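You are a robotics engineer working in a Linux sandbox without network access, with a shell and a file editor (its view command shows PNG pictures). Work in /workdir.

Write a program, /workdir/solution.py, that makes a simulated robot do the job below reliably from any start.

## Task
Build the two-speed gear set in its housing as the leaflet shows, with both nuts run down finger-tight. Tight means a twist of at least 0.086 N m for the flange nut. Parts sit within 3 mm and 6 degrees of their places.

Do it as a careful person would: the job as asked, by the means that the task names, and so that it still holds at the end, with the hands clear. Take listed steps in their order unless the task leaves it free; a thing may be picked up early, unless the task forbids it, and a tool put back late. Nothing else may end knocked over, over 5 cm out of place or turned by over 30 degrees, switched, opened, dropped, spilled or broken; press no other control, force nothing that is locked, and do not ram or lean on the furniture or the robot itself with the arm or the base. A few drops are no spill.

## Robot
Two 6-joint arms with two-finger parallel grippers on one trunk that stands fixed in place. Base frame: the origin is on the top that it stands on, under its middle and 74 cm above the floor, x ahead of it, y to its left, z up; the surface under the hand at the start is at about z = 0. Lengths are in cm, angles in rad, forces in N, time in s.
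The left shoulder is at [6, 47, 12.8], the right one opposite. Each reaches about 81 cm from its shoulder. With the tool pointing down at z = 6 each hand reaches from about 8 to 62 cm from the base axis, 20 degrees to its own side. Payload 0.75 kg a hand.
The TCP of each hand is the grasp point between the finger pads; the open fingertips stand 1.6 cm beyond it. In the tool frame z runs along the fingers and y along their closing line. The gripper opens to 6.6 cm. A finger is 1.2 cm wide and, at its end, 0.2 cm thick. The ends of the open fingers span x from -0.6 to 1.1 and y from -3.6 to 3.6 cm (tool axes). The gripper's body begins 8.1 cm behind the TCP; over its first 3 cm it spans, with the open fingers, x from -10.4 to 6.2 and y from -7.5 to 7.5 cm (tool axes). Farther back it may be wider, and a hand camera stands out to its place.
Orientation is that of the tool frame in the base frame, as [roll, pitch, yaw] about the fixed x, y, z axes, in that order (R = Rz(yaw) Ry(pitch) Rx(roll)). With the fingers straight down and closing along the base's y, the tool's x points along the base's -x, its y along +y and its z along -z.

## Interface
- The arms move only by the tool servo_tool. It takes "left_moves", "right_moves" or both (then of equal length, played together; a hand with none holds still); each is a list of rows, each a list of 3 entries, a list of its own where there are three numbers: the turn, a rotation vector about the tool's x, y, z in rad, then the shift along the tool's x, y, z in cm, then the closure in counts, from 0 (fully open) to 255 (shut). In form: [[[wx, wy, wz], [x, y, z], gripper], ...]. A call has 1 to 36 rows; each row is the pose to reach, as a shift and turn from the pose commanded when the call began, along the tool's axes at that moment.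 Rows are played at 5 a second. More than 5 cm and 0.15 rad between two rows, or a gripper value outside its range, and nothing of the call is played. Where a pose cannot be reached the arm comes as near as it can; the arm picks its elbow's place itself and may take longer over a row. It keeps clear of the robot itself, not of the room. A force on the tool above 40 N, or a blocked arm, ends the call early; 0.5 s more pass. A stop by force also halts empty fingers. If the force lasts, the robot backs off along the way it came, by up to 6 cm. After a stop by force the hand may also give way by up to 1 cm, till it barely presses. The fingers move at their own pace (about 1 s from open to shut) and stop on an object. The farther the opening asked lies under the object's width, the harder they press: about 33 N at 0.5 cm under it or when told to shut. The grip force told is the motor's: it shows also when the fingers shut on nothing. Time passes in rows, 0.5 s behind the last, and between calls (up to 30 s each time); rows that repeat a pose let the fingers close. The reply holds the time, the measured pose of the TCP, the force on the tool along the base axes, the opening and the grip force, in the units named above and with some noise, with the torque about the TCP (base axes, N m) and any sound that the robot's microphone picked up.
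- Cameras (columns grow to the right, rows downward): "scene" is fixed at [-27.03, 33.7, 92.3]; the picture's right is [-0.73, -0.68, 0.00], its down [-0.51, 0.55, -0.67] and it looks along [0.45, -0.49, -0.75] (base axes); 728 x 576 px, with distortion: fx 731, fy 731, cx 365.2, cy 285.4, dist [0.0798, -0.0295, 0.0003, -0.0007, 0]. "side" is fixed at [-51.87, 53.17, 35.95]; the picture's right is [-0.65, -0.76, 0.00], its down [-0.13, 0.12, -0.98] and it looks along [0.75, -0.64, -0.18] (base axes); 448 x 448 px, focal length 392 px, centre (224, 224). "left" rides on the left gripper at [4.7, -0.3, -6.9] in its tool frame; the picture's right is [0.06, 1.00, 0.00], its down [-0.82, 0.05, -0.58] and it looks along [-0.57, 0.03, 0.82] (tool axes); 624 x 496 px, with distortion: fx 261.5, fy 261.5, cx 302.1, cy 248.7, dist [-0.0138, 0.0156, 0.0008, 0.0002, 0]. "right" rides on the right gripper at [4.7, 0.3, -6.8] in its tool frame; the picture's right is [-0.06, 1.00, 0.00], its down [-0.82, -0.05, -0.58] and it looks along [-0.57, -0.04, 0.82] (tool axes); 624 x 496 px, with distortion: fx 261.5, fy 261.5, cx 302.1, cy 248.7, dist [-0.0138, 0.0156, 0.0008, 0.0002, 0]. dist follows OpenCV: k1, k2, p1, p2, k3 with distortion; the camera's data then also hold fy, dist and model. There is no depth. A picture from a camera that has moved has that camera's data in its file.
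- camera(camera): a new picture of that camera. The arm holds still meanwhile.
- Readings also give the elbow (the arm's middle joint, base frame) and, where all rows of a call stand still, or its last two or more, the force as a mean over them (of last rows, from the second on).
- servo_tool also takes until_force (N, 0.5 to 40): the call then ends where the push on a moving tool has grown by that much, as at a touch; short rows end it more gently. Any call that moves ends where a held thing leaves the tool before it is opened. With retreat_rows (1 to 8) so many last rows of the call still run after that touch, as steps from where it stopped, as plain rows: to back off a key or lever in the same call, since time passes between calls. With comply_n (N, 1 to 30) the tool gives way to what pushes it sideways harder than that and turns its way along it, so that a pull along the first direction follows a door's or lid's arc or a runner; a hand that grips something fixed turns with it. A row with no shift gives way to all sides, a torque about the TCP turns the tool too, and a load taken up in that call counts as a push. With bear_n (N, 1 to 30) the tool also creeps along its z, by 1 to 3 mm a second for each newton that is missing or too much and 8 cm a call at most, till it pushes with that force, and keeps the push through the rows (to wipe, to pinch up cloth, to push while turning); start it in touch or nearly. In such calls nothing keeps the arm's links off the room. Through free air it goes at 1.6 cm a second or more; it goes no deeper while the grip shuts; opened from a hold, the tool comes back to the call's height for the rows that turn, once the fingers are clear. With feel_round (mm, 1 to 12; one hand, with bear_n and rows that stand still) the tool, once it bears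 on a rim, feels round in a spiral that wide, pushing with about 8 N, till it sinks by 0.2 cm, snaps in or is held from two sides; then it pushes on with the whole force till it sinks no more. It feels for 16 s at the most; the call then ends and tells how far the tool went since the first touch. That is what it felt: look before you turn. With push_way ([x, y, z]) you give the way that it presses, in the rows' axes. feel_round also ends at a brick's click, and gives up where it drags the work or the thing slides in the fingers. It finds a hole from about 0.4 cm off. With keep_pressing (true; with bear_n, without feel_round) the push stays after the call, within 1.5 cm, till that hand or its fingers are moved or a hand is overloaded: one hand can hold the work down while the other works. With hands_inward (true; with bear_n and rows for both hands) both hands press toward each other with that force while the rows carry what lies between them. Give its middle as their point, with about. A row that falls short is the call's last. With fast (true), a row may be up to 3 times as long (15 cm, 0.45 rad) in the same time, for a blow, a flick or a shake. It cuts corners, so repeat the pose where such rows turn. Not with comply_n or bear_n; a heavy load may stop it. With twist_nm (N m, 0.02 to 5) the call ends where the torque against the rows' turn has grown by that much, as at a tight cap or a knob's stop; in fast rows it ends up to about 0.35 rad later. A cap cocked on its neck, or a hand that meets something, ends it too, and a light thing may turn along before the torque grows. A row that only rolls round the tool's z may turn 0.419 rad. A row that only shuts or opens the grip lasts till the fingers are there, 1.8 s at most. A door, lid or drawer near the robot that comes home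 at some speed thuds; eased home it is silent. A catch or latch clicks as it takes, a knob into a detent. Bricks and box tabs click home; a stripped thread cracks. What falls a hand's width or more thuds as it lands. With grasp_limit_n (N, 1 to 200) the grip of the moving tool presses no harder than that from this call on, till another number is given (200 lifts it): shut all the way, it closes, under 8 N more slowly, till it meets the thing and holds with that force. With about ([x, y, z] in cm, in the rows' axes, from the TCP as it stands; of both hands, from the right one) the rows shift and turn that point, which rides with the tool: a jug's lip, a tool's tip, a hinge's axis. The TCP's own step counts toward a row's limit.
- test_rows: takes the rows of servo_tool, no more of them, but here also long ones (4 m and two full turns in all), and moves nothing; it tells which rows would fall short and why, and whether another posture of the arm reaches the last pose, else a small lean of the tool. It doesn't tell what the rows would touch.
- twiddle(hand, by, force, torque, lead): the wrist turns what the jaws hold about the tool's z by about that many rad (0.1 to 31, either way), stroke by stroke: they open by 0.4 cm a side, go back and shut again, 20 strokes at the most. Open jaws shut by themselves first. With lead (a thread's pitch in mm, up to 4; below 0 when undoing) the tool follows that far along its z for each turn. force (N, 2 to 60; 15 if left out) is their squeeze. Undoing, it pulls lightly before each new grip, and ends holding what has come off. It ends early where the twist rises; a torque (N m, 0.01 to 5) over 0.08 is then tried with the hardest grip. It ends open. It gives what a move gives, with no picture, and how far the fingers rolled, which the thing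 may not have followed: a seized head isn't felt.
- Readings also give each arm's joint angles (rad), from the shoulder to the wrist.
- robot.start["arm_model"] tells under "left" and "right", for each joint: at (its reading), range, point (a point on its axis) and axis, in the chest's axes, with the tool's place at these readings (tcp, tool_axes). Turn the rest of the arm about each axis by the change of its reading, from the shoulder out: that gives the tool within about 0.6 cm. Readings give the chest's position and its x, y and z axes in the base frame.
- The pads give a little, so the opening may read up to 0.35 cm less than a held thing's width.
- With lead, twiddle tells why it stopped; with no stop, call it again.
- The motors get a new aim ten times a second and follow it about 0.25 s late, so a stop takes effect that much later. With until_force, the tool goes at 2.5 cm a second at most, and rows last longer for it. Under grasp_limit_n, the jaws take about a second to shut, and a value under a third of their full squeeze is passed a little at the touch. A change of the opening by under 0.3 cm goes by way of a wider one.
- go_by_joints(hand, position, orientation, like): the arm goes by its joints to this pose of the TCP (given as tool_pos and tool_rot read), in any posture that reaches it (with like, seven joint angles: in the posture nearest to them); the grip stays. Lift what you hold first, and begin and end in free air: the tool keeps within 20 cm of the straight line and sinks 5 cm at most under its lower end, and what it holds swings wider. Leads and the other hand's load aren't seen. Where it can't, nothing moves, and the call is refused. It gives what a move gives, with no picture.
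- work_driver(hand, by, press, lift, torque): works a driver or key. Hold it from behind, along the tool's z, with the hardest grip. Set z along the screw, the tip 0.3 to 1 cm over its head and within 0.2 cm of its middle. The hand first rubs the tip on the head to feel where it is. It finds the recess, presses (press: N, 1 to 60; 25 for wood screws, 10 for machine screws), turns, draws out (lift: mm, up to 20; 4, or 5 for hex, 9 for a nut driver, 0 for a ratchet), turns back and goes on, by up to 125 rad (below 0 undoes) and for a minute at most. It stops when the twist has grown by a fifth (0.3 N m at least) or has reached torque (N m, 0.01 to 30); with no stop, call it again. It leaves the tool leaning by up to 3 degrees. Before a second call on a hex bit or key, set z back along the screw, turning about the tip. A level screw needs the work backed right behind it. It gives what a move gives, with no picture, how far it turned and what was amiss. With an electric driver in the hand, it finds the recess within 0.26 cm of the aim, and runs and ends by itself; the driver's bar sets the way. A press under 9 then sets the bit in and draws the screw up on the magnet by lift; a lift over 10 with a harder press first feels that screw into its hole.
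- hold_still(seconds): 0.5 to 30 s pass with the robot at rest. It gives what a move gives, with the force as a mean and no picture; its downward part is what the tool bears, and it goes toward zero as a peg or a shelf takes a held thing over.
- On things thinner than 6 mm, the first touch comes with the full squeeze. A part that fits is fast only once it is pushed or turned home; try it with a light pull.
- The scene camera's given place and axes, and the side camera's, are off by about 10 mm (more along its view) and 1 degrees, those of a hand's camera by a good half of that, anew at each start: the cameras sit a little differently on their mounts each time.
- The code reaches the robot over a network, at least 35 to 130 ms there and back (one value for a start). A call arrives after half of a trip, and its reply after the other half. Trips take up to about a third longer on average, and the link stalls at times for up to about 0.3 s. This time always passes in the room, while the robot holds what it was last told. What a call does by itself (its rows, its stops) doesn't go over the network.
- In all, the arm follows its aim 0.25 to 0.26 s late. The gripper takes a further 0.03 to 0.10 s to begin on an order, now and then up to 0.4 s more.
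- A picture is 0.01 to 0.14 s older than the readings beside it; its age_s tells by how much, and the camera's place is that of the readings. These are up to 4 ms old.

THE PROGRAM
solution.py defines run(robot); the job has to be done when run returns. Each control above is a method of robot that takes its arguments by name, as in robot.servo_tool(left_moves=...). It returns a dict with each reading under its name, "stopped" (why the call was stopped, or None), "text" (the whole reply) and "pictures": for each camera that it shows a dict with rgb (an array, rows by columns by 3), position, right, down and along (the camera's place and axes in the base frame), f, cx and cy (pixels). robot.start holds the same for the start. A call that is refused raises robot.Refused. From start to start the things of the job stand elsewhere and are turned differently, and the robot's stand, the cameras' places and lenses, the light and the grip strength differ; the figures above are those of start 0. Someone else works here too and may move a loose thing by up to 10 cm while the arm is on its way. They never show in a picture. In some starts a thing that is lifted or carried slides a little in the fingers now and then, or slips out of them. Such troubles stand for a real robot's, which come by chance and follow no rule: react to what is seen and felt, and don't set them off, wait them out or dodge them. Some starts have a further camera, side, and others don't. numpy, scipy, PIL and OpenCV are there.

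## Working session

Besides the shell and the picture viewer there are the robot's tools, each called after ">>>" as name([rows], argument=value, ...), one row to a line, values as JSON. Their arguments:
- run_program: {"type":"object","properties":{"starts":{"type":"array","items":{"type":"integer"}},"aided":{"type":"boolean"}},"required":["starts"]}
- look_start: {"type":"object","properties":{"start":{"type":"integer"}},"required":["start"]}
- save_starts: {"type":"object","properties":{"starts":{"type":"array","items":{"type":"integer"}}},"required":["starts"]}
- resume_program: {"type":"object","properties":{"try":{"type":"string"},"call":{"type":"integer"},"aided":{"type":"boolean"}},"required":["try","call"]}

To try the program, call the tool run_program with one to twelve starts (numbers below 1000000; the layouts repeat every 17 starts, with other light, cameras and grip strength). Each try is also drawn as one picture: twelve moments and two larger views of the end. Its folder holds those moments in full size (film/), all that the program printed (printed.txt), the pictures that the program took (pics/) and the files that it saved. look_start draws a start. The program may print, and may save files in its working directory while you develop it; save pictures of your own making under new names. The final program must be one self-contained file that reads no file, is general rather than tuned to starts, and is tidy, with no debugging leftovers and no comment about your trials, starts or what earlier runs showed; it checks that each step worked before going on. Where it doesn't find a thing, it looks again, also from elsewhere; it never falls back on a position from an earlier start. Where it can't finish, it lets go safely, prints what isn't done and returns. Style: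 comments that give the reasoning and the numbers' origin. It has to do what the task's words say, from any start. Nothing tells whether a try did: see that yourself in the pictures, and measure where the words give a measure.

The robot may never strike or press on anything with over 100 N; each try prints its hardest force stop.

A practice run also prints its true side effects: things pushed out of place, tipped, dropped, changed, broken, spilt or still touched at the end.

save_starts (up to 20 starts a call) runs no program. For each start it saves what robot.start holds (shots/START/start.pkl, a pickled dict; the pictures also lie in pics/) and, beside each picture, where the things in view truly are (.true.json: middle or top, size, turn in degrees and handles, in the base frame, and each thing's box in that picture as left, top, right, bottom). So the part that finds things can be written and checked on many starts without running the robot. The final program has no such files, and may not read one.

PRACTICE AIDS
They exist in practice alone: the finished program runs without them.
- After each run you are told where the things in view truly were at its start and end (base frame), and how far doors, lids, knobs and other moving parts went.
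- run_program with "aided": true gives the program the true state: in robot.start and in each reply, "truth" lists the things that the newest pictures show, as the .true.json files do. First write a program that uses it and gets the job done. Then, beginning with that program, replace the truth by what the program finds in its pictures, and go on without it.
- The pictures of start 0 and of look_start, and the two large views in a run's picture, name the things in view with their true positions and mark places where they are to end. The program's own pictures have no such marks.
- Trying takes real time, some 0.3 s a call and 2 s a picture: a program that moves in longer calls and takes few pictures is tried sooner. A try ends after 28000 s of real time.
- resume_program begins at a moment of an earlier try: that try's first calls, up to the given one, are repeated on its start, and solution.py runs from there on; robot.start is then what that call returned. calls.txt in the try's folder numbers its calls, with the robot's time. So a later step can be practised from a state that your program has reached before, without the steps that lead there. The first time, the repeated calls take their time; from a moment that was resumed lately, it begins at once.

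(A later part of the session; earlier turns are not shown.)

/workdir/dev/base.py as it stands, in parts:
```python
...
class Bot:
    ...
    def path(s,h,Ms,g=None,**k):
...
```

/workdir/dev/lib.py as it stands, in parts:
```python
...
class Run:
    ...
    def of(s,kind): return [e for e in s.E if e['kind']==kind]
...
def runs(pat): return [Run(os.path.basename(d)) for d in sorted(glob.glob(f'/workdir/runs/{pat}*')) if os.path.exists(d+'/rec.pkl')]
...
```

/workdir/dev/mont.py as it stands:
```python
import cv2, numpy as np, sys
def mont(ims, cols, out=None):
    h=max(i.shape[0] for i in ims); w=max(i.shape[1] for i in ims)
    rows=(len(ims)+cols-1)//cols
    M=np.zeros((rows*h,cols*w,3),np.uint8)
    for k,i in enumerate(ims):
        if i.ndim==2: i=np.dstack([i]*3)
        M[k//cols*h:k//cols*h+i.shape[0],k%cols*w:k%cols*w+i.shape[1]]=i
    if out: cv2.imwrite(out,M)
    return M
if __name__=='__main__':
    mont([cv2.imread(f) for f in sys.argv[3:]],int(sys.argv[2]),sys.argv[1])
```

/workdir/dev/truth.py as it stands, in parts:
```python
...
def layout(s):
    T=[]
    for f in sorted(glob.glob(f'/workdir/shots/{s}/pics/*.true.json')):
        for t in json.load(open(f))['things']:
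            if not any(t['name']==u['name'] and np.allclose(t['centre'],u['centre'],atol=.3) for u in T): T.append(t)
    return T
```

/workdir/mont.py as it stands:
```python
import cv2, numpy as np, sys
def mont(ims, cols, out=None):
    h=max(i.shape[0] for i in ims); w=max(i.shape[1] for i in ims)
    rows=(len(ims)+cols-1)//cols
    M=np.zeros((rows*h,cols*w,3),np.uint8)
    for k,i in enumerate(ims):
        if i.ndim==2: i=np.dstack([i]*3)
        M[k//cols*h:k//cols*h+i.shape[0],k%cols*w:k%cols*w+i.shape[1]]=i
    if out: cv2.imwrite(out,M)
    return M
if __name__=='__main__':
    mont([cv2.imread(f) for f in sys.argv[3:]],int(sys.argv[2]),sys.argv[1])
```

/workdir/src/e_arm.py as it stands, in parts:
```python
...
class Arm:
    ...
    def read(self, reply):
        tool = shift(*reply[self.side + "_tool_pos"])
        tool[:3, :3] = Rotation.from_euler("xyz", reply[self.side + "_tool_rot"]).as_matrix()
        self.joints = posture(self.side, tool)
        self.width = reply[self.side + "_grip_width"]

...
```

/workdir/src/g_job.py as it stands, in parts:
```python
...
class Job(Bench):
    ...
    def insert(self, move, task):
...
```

```bash
cd /workdir && ./lg 020
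```

```text
[2 0s] STEP small drive gear left 0.535 pitch 0.0 place -67.0
[2 0s] fly left [30.5 30.6 6.8] room 1.524 z 13.605 2
[4 239s] examine [(0.73, 146, ([-0.29, -0.14, 0.26, 0. , 0. , -0.01]))]
[6 241s] examine [(0.84, 135, ([-0.01, -0.1 , -0.02, -0. , -0. , -0. ]))]
[6 241s] grasp off [-1.2 0.7 1.6 -0.8 -0.9 4.2]
[7 242s] grasp off [-1.3 -0.9 0.2 -0.4 -4.2 3.9]
[8 244s] gripped 3.7 [-0.1 -1.6 -0.2 -3.4 -2.4 -3.9]
[9 245s] fly left [31.6 2.1 13.7] room 3.278 z 16.023 2
[11 249s] sight 0.869 290 [0.3 0.5 -0.1 1.4 0.9 -0.1]
[11 249s] held 0.726 117 [-0.1 0.5 -0.3 2.9 4.2 0.7] 3.7
[12 252s] bring 10.55 [-0.7 1.4 -3.7 7.9 2.2 3.1] 3.7
[13 252s] sight 0.864 272 [0.3 0.5 -0.1 0.9 0.8 -0.5]
[13 252s] held 0.778 117 [0.0 0.0 0.1 -2.5 -5.8 -0.7] 3.7
[14 254s] bring 9.5 [0.7 -0.8 -1.5 2.1 0.2 1.9] 3.7
[15 258s] bring 3.0 [0.3 -1.5 7.2 -2.3 -0.1 -5.1] 3.7
[16 258s] sight 0.716 141 [1.1 0.9 -0.4 0.1 1.3 -2.2]
[16 258s] held 0.64 86 [0.1 -0.1 -0.2 3.4 -3.5 3.6] 3.7
[19 261s] sight 0.837 227 [0.8 0.7 -0.5 0.0 1.9 -1.4]
[19 261s] seated 0.708 113 [-0.1 -0.8 4.6 -0.5 -2.1 -2.8] -7.161
[19 261s] TRUTH ['small drive gear [31.0, 2.0] z[3.5, 4.9] tilt0 yaw53.0']
[19 261s] drive 0.278 115 [-0.7 0.3 -0.8 -1.0 -2.9 -16.1] -8.082 ['small drive gear [31.0, 2.0] z[3.5, 4.9] tilt0 yaw53.0']
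[19 261s] STATE 5
[19 261s] STEP large driven gear right 0.564 pitch 0.0 place 65.049
[19 261s] fly left [28.0 43.2 18.0] room 1.595 z 13.7 2
[20 265s] fly right [14.3 -18.4 7.7] room 4.355 z 22.797 2
[22 268s] examine [(0.78, 198, ([ 0.06, 0.06, -0. , -0. , -0.02, 0. ]))]
[24 270s] examine [(0.86, 182, ([ 0.01, 0.05, -0.02, 0. , -0. , 0. ]))]
[24 270s] grasp off [-0.8 0.8 1.4 2.2 -5.7 -0.6]
[25 272s] grasp off [-0.7 -0.3 0.6 -1.7 -3.3 -2.8]
[26 273s] gripped 5.31 [0.8 -0.3 -0.6 1.7 -3.3 2.8]
[27 275s] fly right [31.6 -1.9 13.9] room 3.277 z 16.159 2
[29 278s] sight 0.948 324 [0.1 -0.4 -0.3 -1.1 -0.7 1.8]
[29 278s] held 0.836 159 [-0.8 0.1 0.4 -0.3 4.4 -1.9] 5.31
[30 281s] bring 10.55 [-0.9 1.2 -1.5 -0.3 0.2 -2.3] 5.31
[31 281s] sight 0.917 325 [0.4 -0.3 -0.3 -1.3 -0.3 1.4]
[31 281s] held 0.78 159 [0.0 -0.1 0.1 -3.8 -1.4 -0.5] 5.31
[32 283s] bring 9.5 [-0.6 0.6 -1.8 -1.4 4.9 2.3] 5.31
[33 286s] bring 3.0 [1.6 0.6 7.3 1.0 -8.3 -0.3] 5.31
[34 286s] sight 0.787 169 [0.7 -0.8 -0.5 -0.7 0.3 2.8]
[34 286s] held 0.84 125 [-0.1 -0.1 0.2 -2.1 3.4 -1.1] 5.31
[37 290s] sight 0.88 291 [0.6 -0.5 -0.1 -0.3 0.1 2.0]
[37 290s] seated 0.819 155 [0.5 -0.2 4.8 -8.8 -2.2 -0.6] 65.016
[37 290s] TRUTH ['large driven gear [31.0, -2.0] z[3.5, 4.9] tilt0 yaw85.0']
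[37 290s] drive 0.373 67 [0.1 0.1 0.5 -1.1 1.0 48.0] -4.411 ['small drive gear [31.0, 2.0] z[3.5, 4.9] tilt0 yaw54.0']
[37 290s] STATE 6
[37 290s] STEP spacer sleeve left 0.695 pitch 0.0 place -89.77
[37 290s] fly right [28.0 -43.2 18.0] room 1.534 z 11.7 2
[38 294s] fly left [16.1 -7.0 7.0] room 3.45 z 18.053 2
[40 297s] examine [(0.86, 119, ([-0.02, 0.13, 0.09, 0. , 0.01, 0.17]))]
[42 300s] examine [(0.76, 120, ([-0.02, -0.05, 0.17, 0. , 0. , 0. ]))]
[42 300s] grasp off [-0.1 1.1 -3.9 -0.5 3.0 -3.8]
[43 301s] grasp off [1.7 -0.4 1.4 -0.9 5.2 1.4]
[44 302s] grasp off [-0.3 -1.0 -1.3 0.4 1.3 2.4]
[46 304s] gripped 2.07 [-0.4 -1.3 1.0 -1.7 -0.5 -2.4]
[47 306s] fly left [31.6 2.0 14.2] room 1.947 z 14.494 2
[49 310s] sight 0.867 278 [0.3 0.4 0.2 1.4 -1.4 1.7]
[49 310s] held 0.824 74 [-0.1 0.2 1.0 -26.4 -0.3 0.0] 2.07
[50 312s] bring 10.55 [-0.6 -0.7 0.2 0.7 4.7 0.5] 2.07
[51 312s] sight 0.875 264 [0.6 0.4 0.0 1.1 -0.5 1.1]
[51 312s] held 0.838 74 [-0.0 0.1 0.1 3.6 -2.0 -0.0] 2.07
[52 314s] bring 9.5 [0.8 0.4 -1.2 -0.8 3.1 1.0] 2.07
[53 317s] bring 4.4 [1.2 -0.7 6.8 -2.6 -8.1 -1.2] 2.07
[54 317s] sight 0.871 186 [1.1 0.7 -0.1 0.5 0.7 -1.1]
[54 317s] held 0.918 49 [-0.0 0.1 0.2 -1.6 3.5 0.0] 2.07
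[57 320s] sight 0.893 244 [0.9 0.4 -0.2 0.4 0.2 0.9]
[57 320s] seated 0.896 96 [0.4 -0.4 4.0 -9.2 -1.2 0.8] -29.722
[57 320s] TRUTH ['spacer sleeve [31.0, 2.0] z[4.9, 6.9] tilt0 yaw-58.0']
[57 320s] drive 0.226 84 [0.1 0.1 -0.1 -1.1 -0.3 26.9] -5.619 ['small drive gear [31.0, 2.0] z[3.5, 4.9] tilt0 yaw54.0']
[57 320s] STATE 7
[57 320s] STEP shift collar right 1.2 pitch 0.15 place 75.23
[57 320s] fly left [28.0 43.2 18.0] room 1.758 z 13.7 2
[58 324s] fly right [49.3 -3.7 8.0] room 4.101 z 18.101 2
[60 328s] examine [(0.82, 111, ([-0.23, 0.31, 0.06, -0. , -0.01, 0.07]))]
[62 330s] examine [(0.77, 111, ([ 0. , 0.06, 0.02, 0. , -0. , -0. ]))]
[62 330s] grasp off [0.1 1.9 -0.8 -3.4 -5.9 -4.6]
[63 332s] gripped 3.08 [-1.4 1.4 0.7 6.1 -2.2 5.1]
[64 334s] fly right [31.6 -2.0 14.6] room 1.927 z 14.865 2
[66 337s] sight 0.943 281 [0.4 -0.0 -0.2 -0.5 -1.1 1.5]
[66 337s] held 0.826 92 [0.7 0.8 0.4 5.6 -2.7 0.0] 3.08
[67 339s] bring 10.55 [-0.8 -0.2 -0.2 2.6 4.0 -1.1] 3.08
[68 339s] sight 0.93 284 [0.6 -0.3 -0.1 -0.3 -0.8 1.0]
[68 339s] held 0.891 92 [-0.0 0.0 0.0 2.7 0.5 0.0] 3.08
[69 341s] bring 9.5 [1.2 -0.5 0.9 -0.1 -1.7 0.5] 3.08
[70 344s] bring 4.4 [1.9 1.8 6.8 6.8 -17.1 4.4] 3.08
[71 344s] sight 0.8 225 [0.8 -0.7 -0.6 -0.3 0.8 2.0]
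[71 344s] held 0.788 52 [-0.4 -0.4 0.4 -15.6 17.5 0.0] 3.08
[74 348s] sight 0.865 289 [0.6 -0.6 -0.4 0.0 0.3 1.4]
[74 348s] seated 0.8 75 [0.8 -0.0 4.5 -6.7 -2.0 2.3] 30.361
[74 348s] TRUTH ['grooved shift collar [31.1, -2.0] z[4.9, 6.9] tilt0 yaw-128.0']
[74 348s] drive 0.364 11 [-0.0 -0.1 -0.2 0.2 -0.4 41.1] -4.808 ['small drive gear [31.0, 2.0] z[3.5, 4.9] tilt0 yaw54.0']
[74 348s] STATE 8
```

View /workdir/runs/020_start15/film.png

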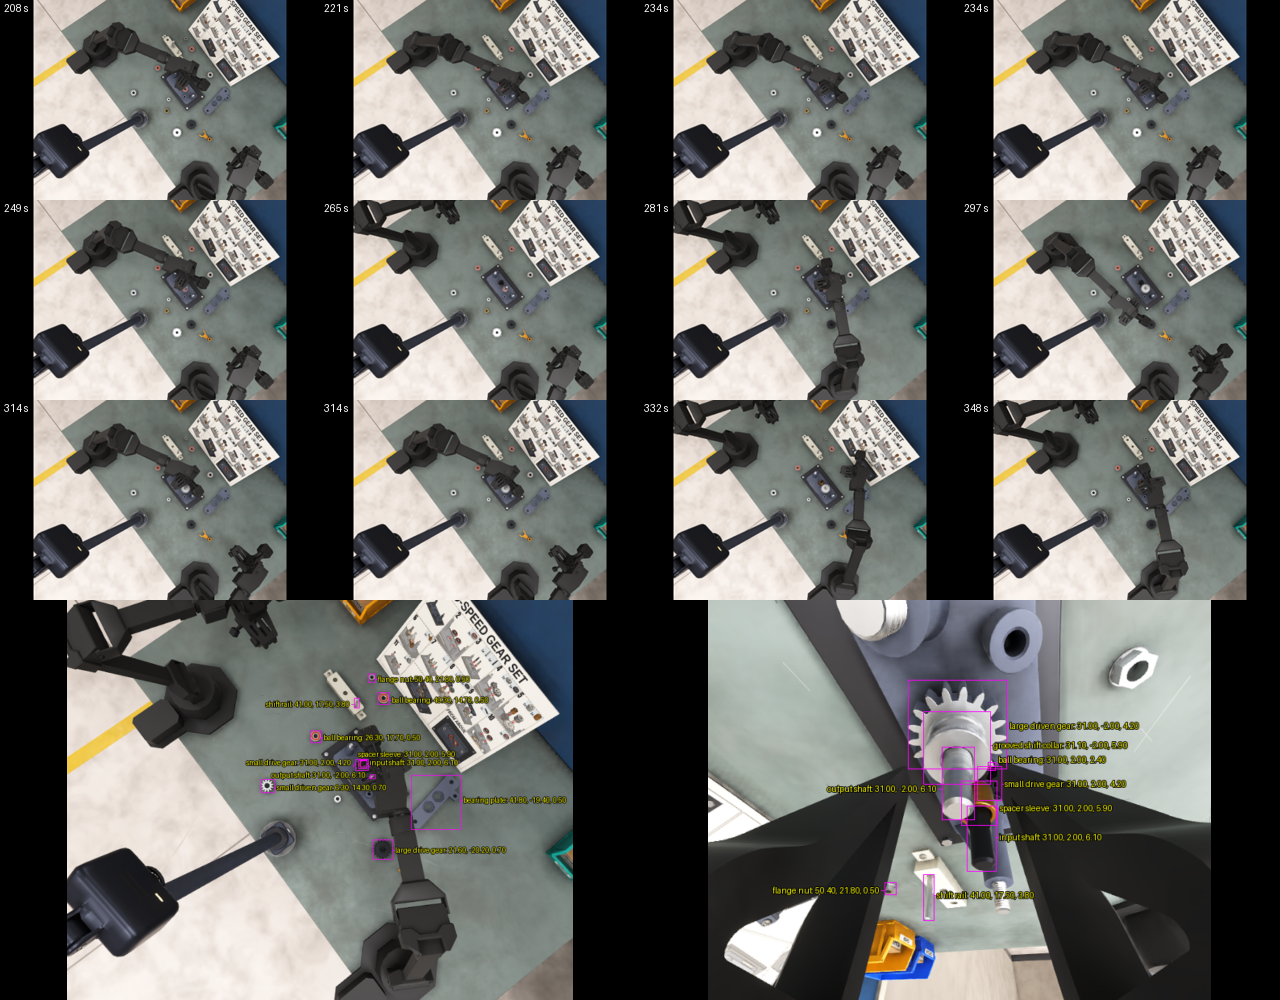

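```bash
cd /workdir && cat dev/truth.py dev/det.py; python - <<'E'
import sys; sys.path.insert(0,'dev')
exec(open('dev/lib.py').read())
R=Run('020')
for e in R.of('call')[-1:]:
    for t in e['reply']['truth']: print({k:v for k,v in t.items() if k not in('box',)})
for t in layout(15): print(t['name'],t.get('size'))
for r in runs('0'): print(r.name,len(r.pics),[os.path.basename(f) for f in glob.glob(r.dir+'/state*')])
E
```

```text
import json,glob,numpy as np
def layout(s):
    T=[]
    for f in sorted(glob.glob(f'/workdir/shots/{s}/pics/*.true.json')):
        for t in json.load(open(f))['things']:
            if not any(t['name']==u['name'] and np.allclose(t['centre'],u['centre'],atol=.3) for u in T): T.append(t)
    return T
import sys; sys.path.insert(0,'/workdir/dev')
exec(open('/workdir/dev/lib.py').read())
cv2.setNumThreads(1)
def work(name):
    R=Run(name); out=[]
    st=sorted(glob.glob(R.dir+'/state_*'))
    if not st: return out
    b=R.state(st[0].split('state_')[1][:-4]); T=truelayout(R)
    V=list(zip(R.of('look'),calviews(R,b)))
    tt={a.side:np.nanmedian([ground_tint(v,HOUSING,b.housing.pose,2.5) for e,v in V if e['side']==a.side][:5],0) for a in b.arms}
    for e,v in V:
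        if e['width']<6.5: continue
        ray=v.pose[:3,:3]@[0,-.35,1]; middle=v.pose[:3,3]-ray*v.pose[2,3]/ray[2]; plans={}
        for shape in ON_TABLE:
            key=shape.face,.125 if shape.radius<3 else .25; n=NAMES[id(shape)]
            if key not in plans: plans[key]=Plan(v,middle,25,*key)
            hit=set()
            for rank,(merit,pose) in enumerate(plans[key].find(shape,8 if shape.radius<3 else 2)):
                d=norm(v.pose[:3,3]-pose[:3,3])
                if merit<.15 or d>48: continue
                fit=v.fit(shape,pose,doubt(.5,.2,.01,.2),(4,3,2,1.5))
                if fit.share<.45: continue
                whole=len(shape.edges((inv(fit.pose)@v.pose)[:3,3])[0])
                k=min(range(len(T)),key=lambda k:apart(T[k][1],fit.pose)-(T[k][0]==n)); near=T[k][0] if apart(T[k][1],fit.pose)<1.8 else ''
                if near==n: hit.add(k)
                corners=np.vstack([s.outline for s in shape.slabs]).astype('f4'); P,W=along(cv2.convexHull(corners)[:,0],60); rings=[]
                for gap in (.1+.15*shape.radius,1.2,None):
                    if gap: Q=np.insert(P+gap*W[:,::-1]*[1,-1],2,0,1); Q=Q[~shape.hides(Q,(inv(fit.pose)@v.pose)[:3,3])]
                    else: Q=shape.patch
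                    Q=carry(fit.pose,Q); Q=Q[v.shows(Q)]
                    if len(Q): r,g,bl=np.log(sample(v.image,v.pixels(Q)[None])[0]+3).T; rings.append(np.c_[g,r-g,bl-g])
                    else: rings.append(np.zeros((1,3))+9)
                out.append(dict(run=R.name,view=e['view'],cam=v.pose,n=n,near=near,rank=rank,merit=merit,d=d,share=fit.share,vis=fit.count/whole,pose=fit.pose,rings=rings,tt=tt[e['side']],col=colour_of(v,shape,fit.pose),true=T[k][1]))
            for k,(m,M) in enumerate(T):
                if m==n and k not in hit and norm(v.pose[:3,3]-M[:3,3])<42 and abs(M[:2,3]-middle[:2]).max()<23:
                    vis=len(v.edges(shape,M)[0])/len(shape.edges((inv(M)@v.pose)[:3,3])[0])
                    if vis>.9: out.append(dict(run=R.name,view=e['view'],cam=v.pose,n=n,near='MISS',pose=M,d=norm(v.pose[:3,3]-M[:3,3]),vis=vis))
    return out
if __name__=='__main__':
    from multiprocessing import Pool
    names=[r.name for p in sys.argv[1:] for r in runs(p)]
    with Pool(2) as p: O=sum(p.map(work,names,1),[])
    pickle.dump(O,open('/workdir/v/det.pkl','wb')); print(len(O))
{'name': 'ball bearing', 'centre': [26.3, 17.7, 0.5], 'size': [3.2, 3.2, 1.0], 'yaw': -66.0, 'tilt': 0, 'foot_top_z': [0.0, 1.0]}
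{'name': 'ball bearing', 'centre': [31.0, 2.0, 2.4], 'size': [3.2, 3.2, 1.0], 'yaw': 158.0, 'tilt': 0, 'foot_top_z': [1.9, 2.9]}
{'name': 'ball bearing', 'centre': [49.3, 14.7, 0.5], 'size': [3.2, 3.2, 1.0], 'yaw': -120.0, 'tilt': 0, 'foot_top_z': [0.0, 1.0]}
{'name': 'ball bearing', 'centre': [31.0, -2.0, 2.4], 'size': [3.2, 3.2, 1.0], 'yaw': -134.0, 'tilt': 0, 'foot_top_z': [1.9, 2.9]}
{'name': 'input shaft', 'centre': [31.0, 2.0, 6.1], 'size': [2.0, 2.0, 8.2], 'yaw': -7.0, 'tilt': 0, 'foot_top_z': [2.0, 10.2]}
{'name': 'output shaft', 'centre': [31.0, -2.0, 6.1], 'size': [2.0, 2.0, 8.2], 'yaw': -74.0, 'tilt': 0, 'foot_top_z': [2.0, 10.2]}
{'name': 'small drive gear', 'centre': [31.0, 2.0, 4.2], 'size': [3.8, 3.8, 1.4], 'yaw': 54.0, 'tilt': 0, 'foot_top_z': [3.5, 4.9]}
{'name': 'large driven gear', 'centre': [31.0, -2.0, 4.2], 'size': [5.4, 5.4, 1.4], 'yaw': 85.0, 'tilt': 0, 'foot_top_z': [3.5, 4.9]}
{'name': 'large drive gear', 'centre': [21.6, -20.2, 0.7], 'size': [5.4, 5.4, 1.4], 'yaw': 57.0, 'tilt': 0, 'foot_top_z': [0.0, 1.4]}
{'name': 'small driven gear', 'centre': [6.3, 14.3, 0.7], 'size': [3.8, 3.8, 1.4], 'yaw': 126.0, 'tilt': 0, 'foot_top_z': [0.0, 1.4]}
{'name': 'spacer sleeve', 'centre': [31.0, 2.0, 5.9], 'size': [2.2, 2.2, 2.0], 'yaw': -58.0, 'tilt': 0, 'foot_top_z': [4.9, 6.9]}
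{'name': 'grooved shift collar', 'centre': [31.1, -2.0, 5.9], 'size': [3.2, 3.2, 2.0], 'yaw': -128.0, 'tilt': 0, 'foot_top_z': [4.9, 6.9]}
{'name': 'shift fork', 'centre': [24.0, -30.2, 1.2], 'size': [6.6, 3.7, 2.4], 'yaw': -77.0, 'tilt': 0, 'foot_top_z': [0.0, 2.4]}
{'name': 'shift rail', 'centre': [41.0, 17.5, 3.8], 'size': [0.8, 0.8, 6.8], 'yaw': 92.0, 'tilt': 0, 'foot_top_z': [0.4, 7.2]}
{'name': 'bearing plate', 'centre': [41.8, -19.4, 0.5], 'size': [18.4, 6.9, 1.0], 'yaw': 10.0, 'tilt': 0, 'foot_top_z': [0.0, 1.0]}
{'name': 'flange nut', 'centre': [50.4, 21.8, 0.5], 'size': [2.1, 2.1, 1.0], 'yaw': 91.0, 'tilt': 0, 'foot_top_z': [0.0, 1.0]}
ball bearing [3.2, 3.2, 1.0]
ball bearing [3.2, 3.2, 1.0]
ball bearing [3.2, 3.2, 1.0]
ball bearing [3.2, 3.2, 1.0]
input shaft [2.0, 2.0, 8.2]
output shaft [2.0, 2.0, 8.2]
small drive gear [3.8, 3.8, 1.4]
large driven gear [5.4, 5.4, 1.4]
large drive gear [5.4, 5.4, 1.4]
small driven gear [3.8, 3.8, 1.4]
spacer sleeve [2.2, 2.2, 2.0]
grooved shift collar [3.2, 3.2, 2.0]
shift fork [6.6, 3.7, 2.4]
shift rail [0.8, 0.8, 6.8]
bearing plate [18.4, 6.9, 1.0]
flange nut [2.1, 2.1, 1.0]
009_start0 25 ['state_end.pkl']
009_start1 25 ['state_end.pkl']
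010_start12 25 ['state_end.pkl']
010_start13 25 ['state_end.pkl']
010_start14 25 ['state_end.pkl']
010_start2 25 ['state_end.pkl']
010_start4 25 ['state_end.pkl']
010_start8 25 ['state_end.pkl']
011_start15 30 ['state_0.pkl']
011_start9 37 []
012_start15 34 ['state_3.pkl', 'state_1.pkl', 'state_0.pkl', 'state_2.pkl']
013_start15 0 []
014_start15 0 []
015_start15 0 []
016_start15 0 []
017_start15 5 []
018_start15 4 []
019_start15 27 ['state_4.pkl']
020_start15 26 ['state_8.pkl', 'state_7.pkl', 'state_6.pkl', 'state_5.pkl']
```

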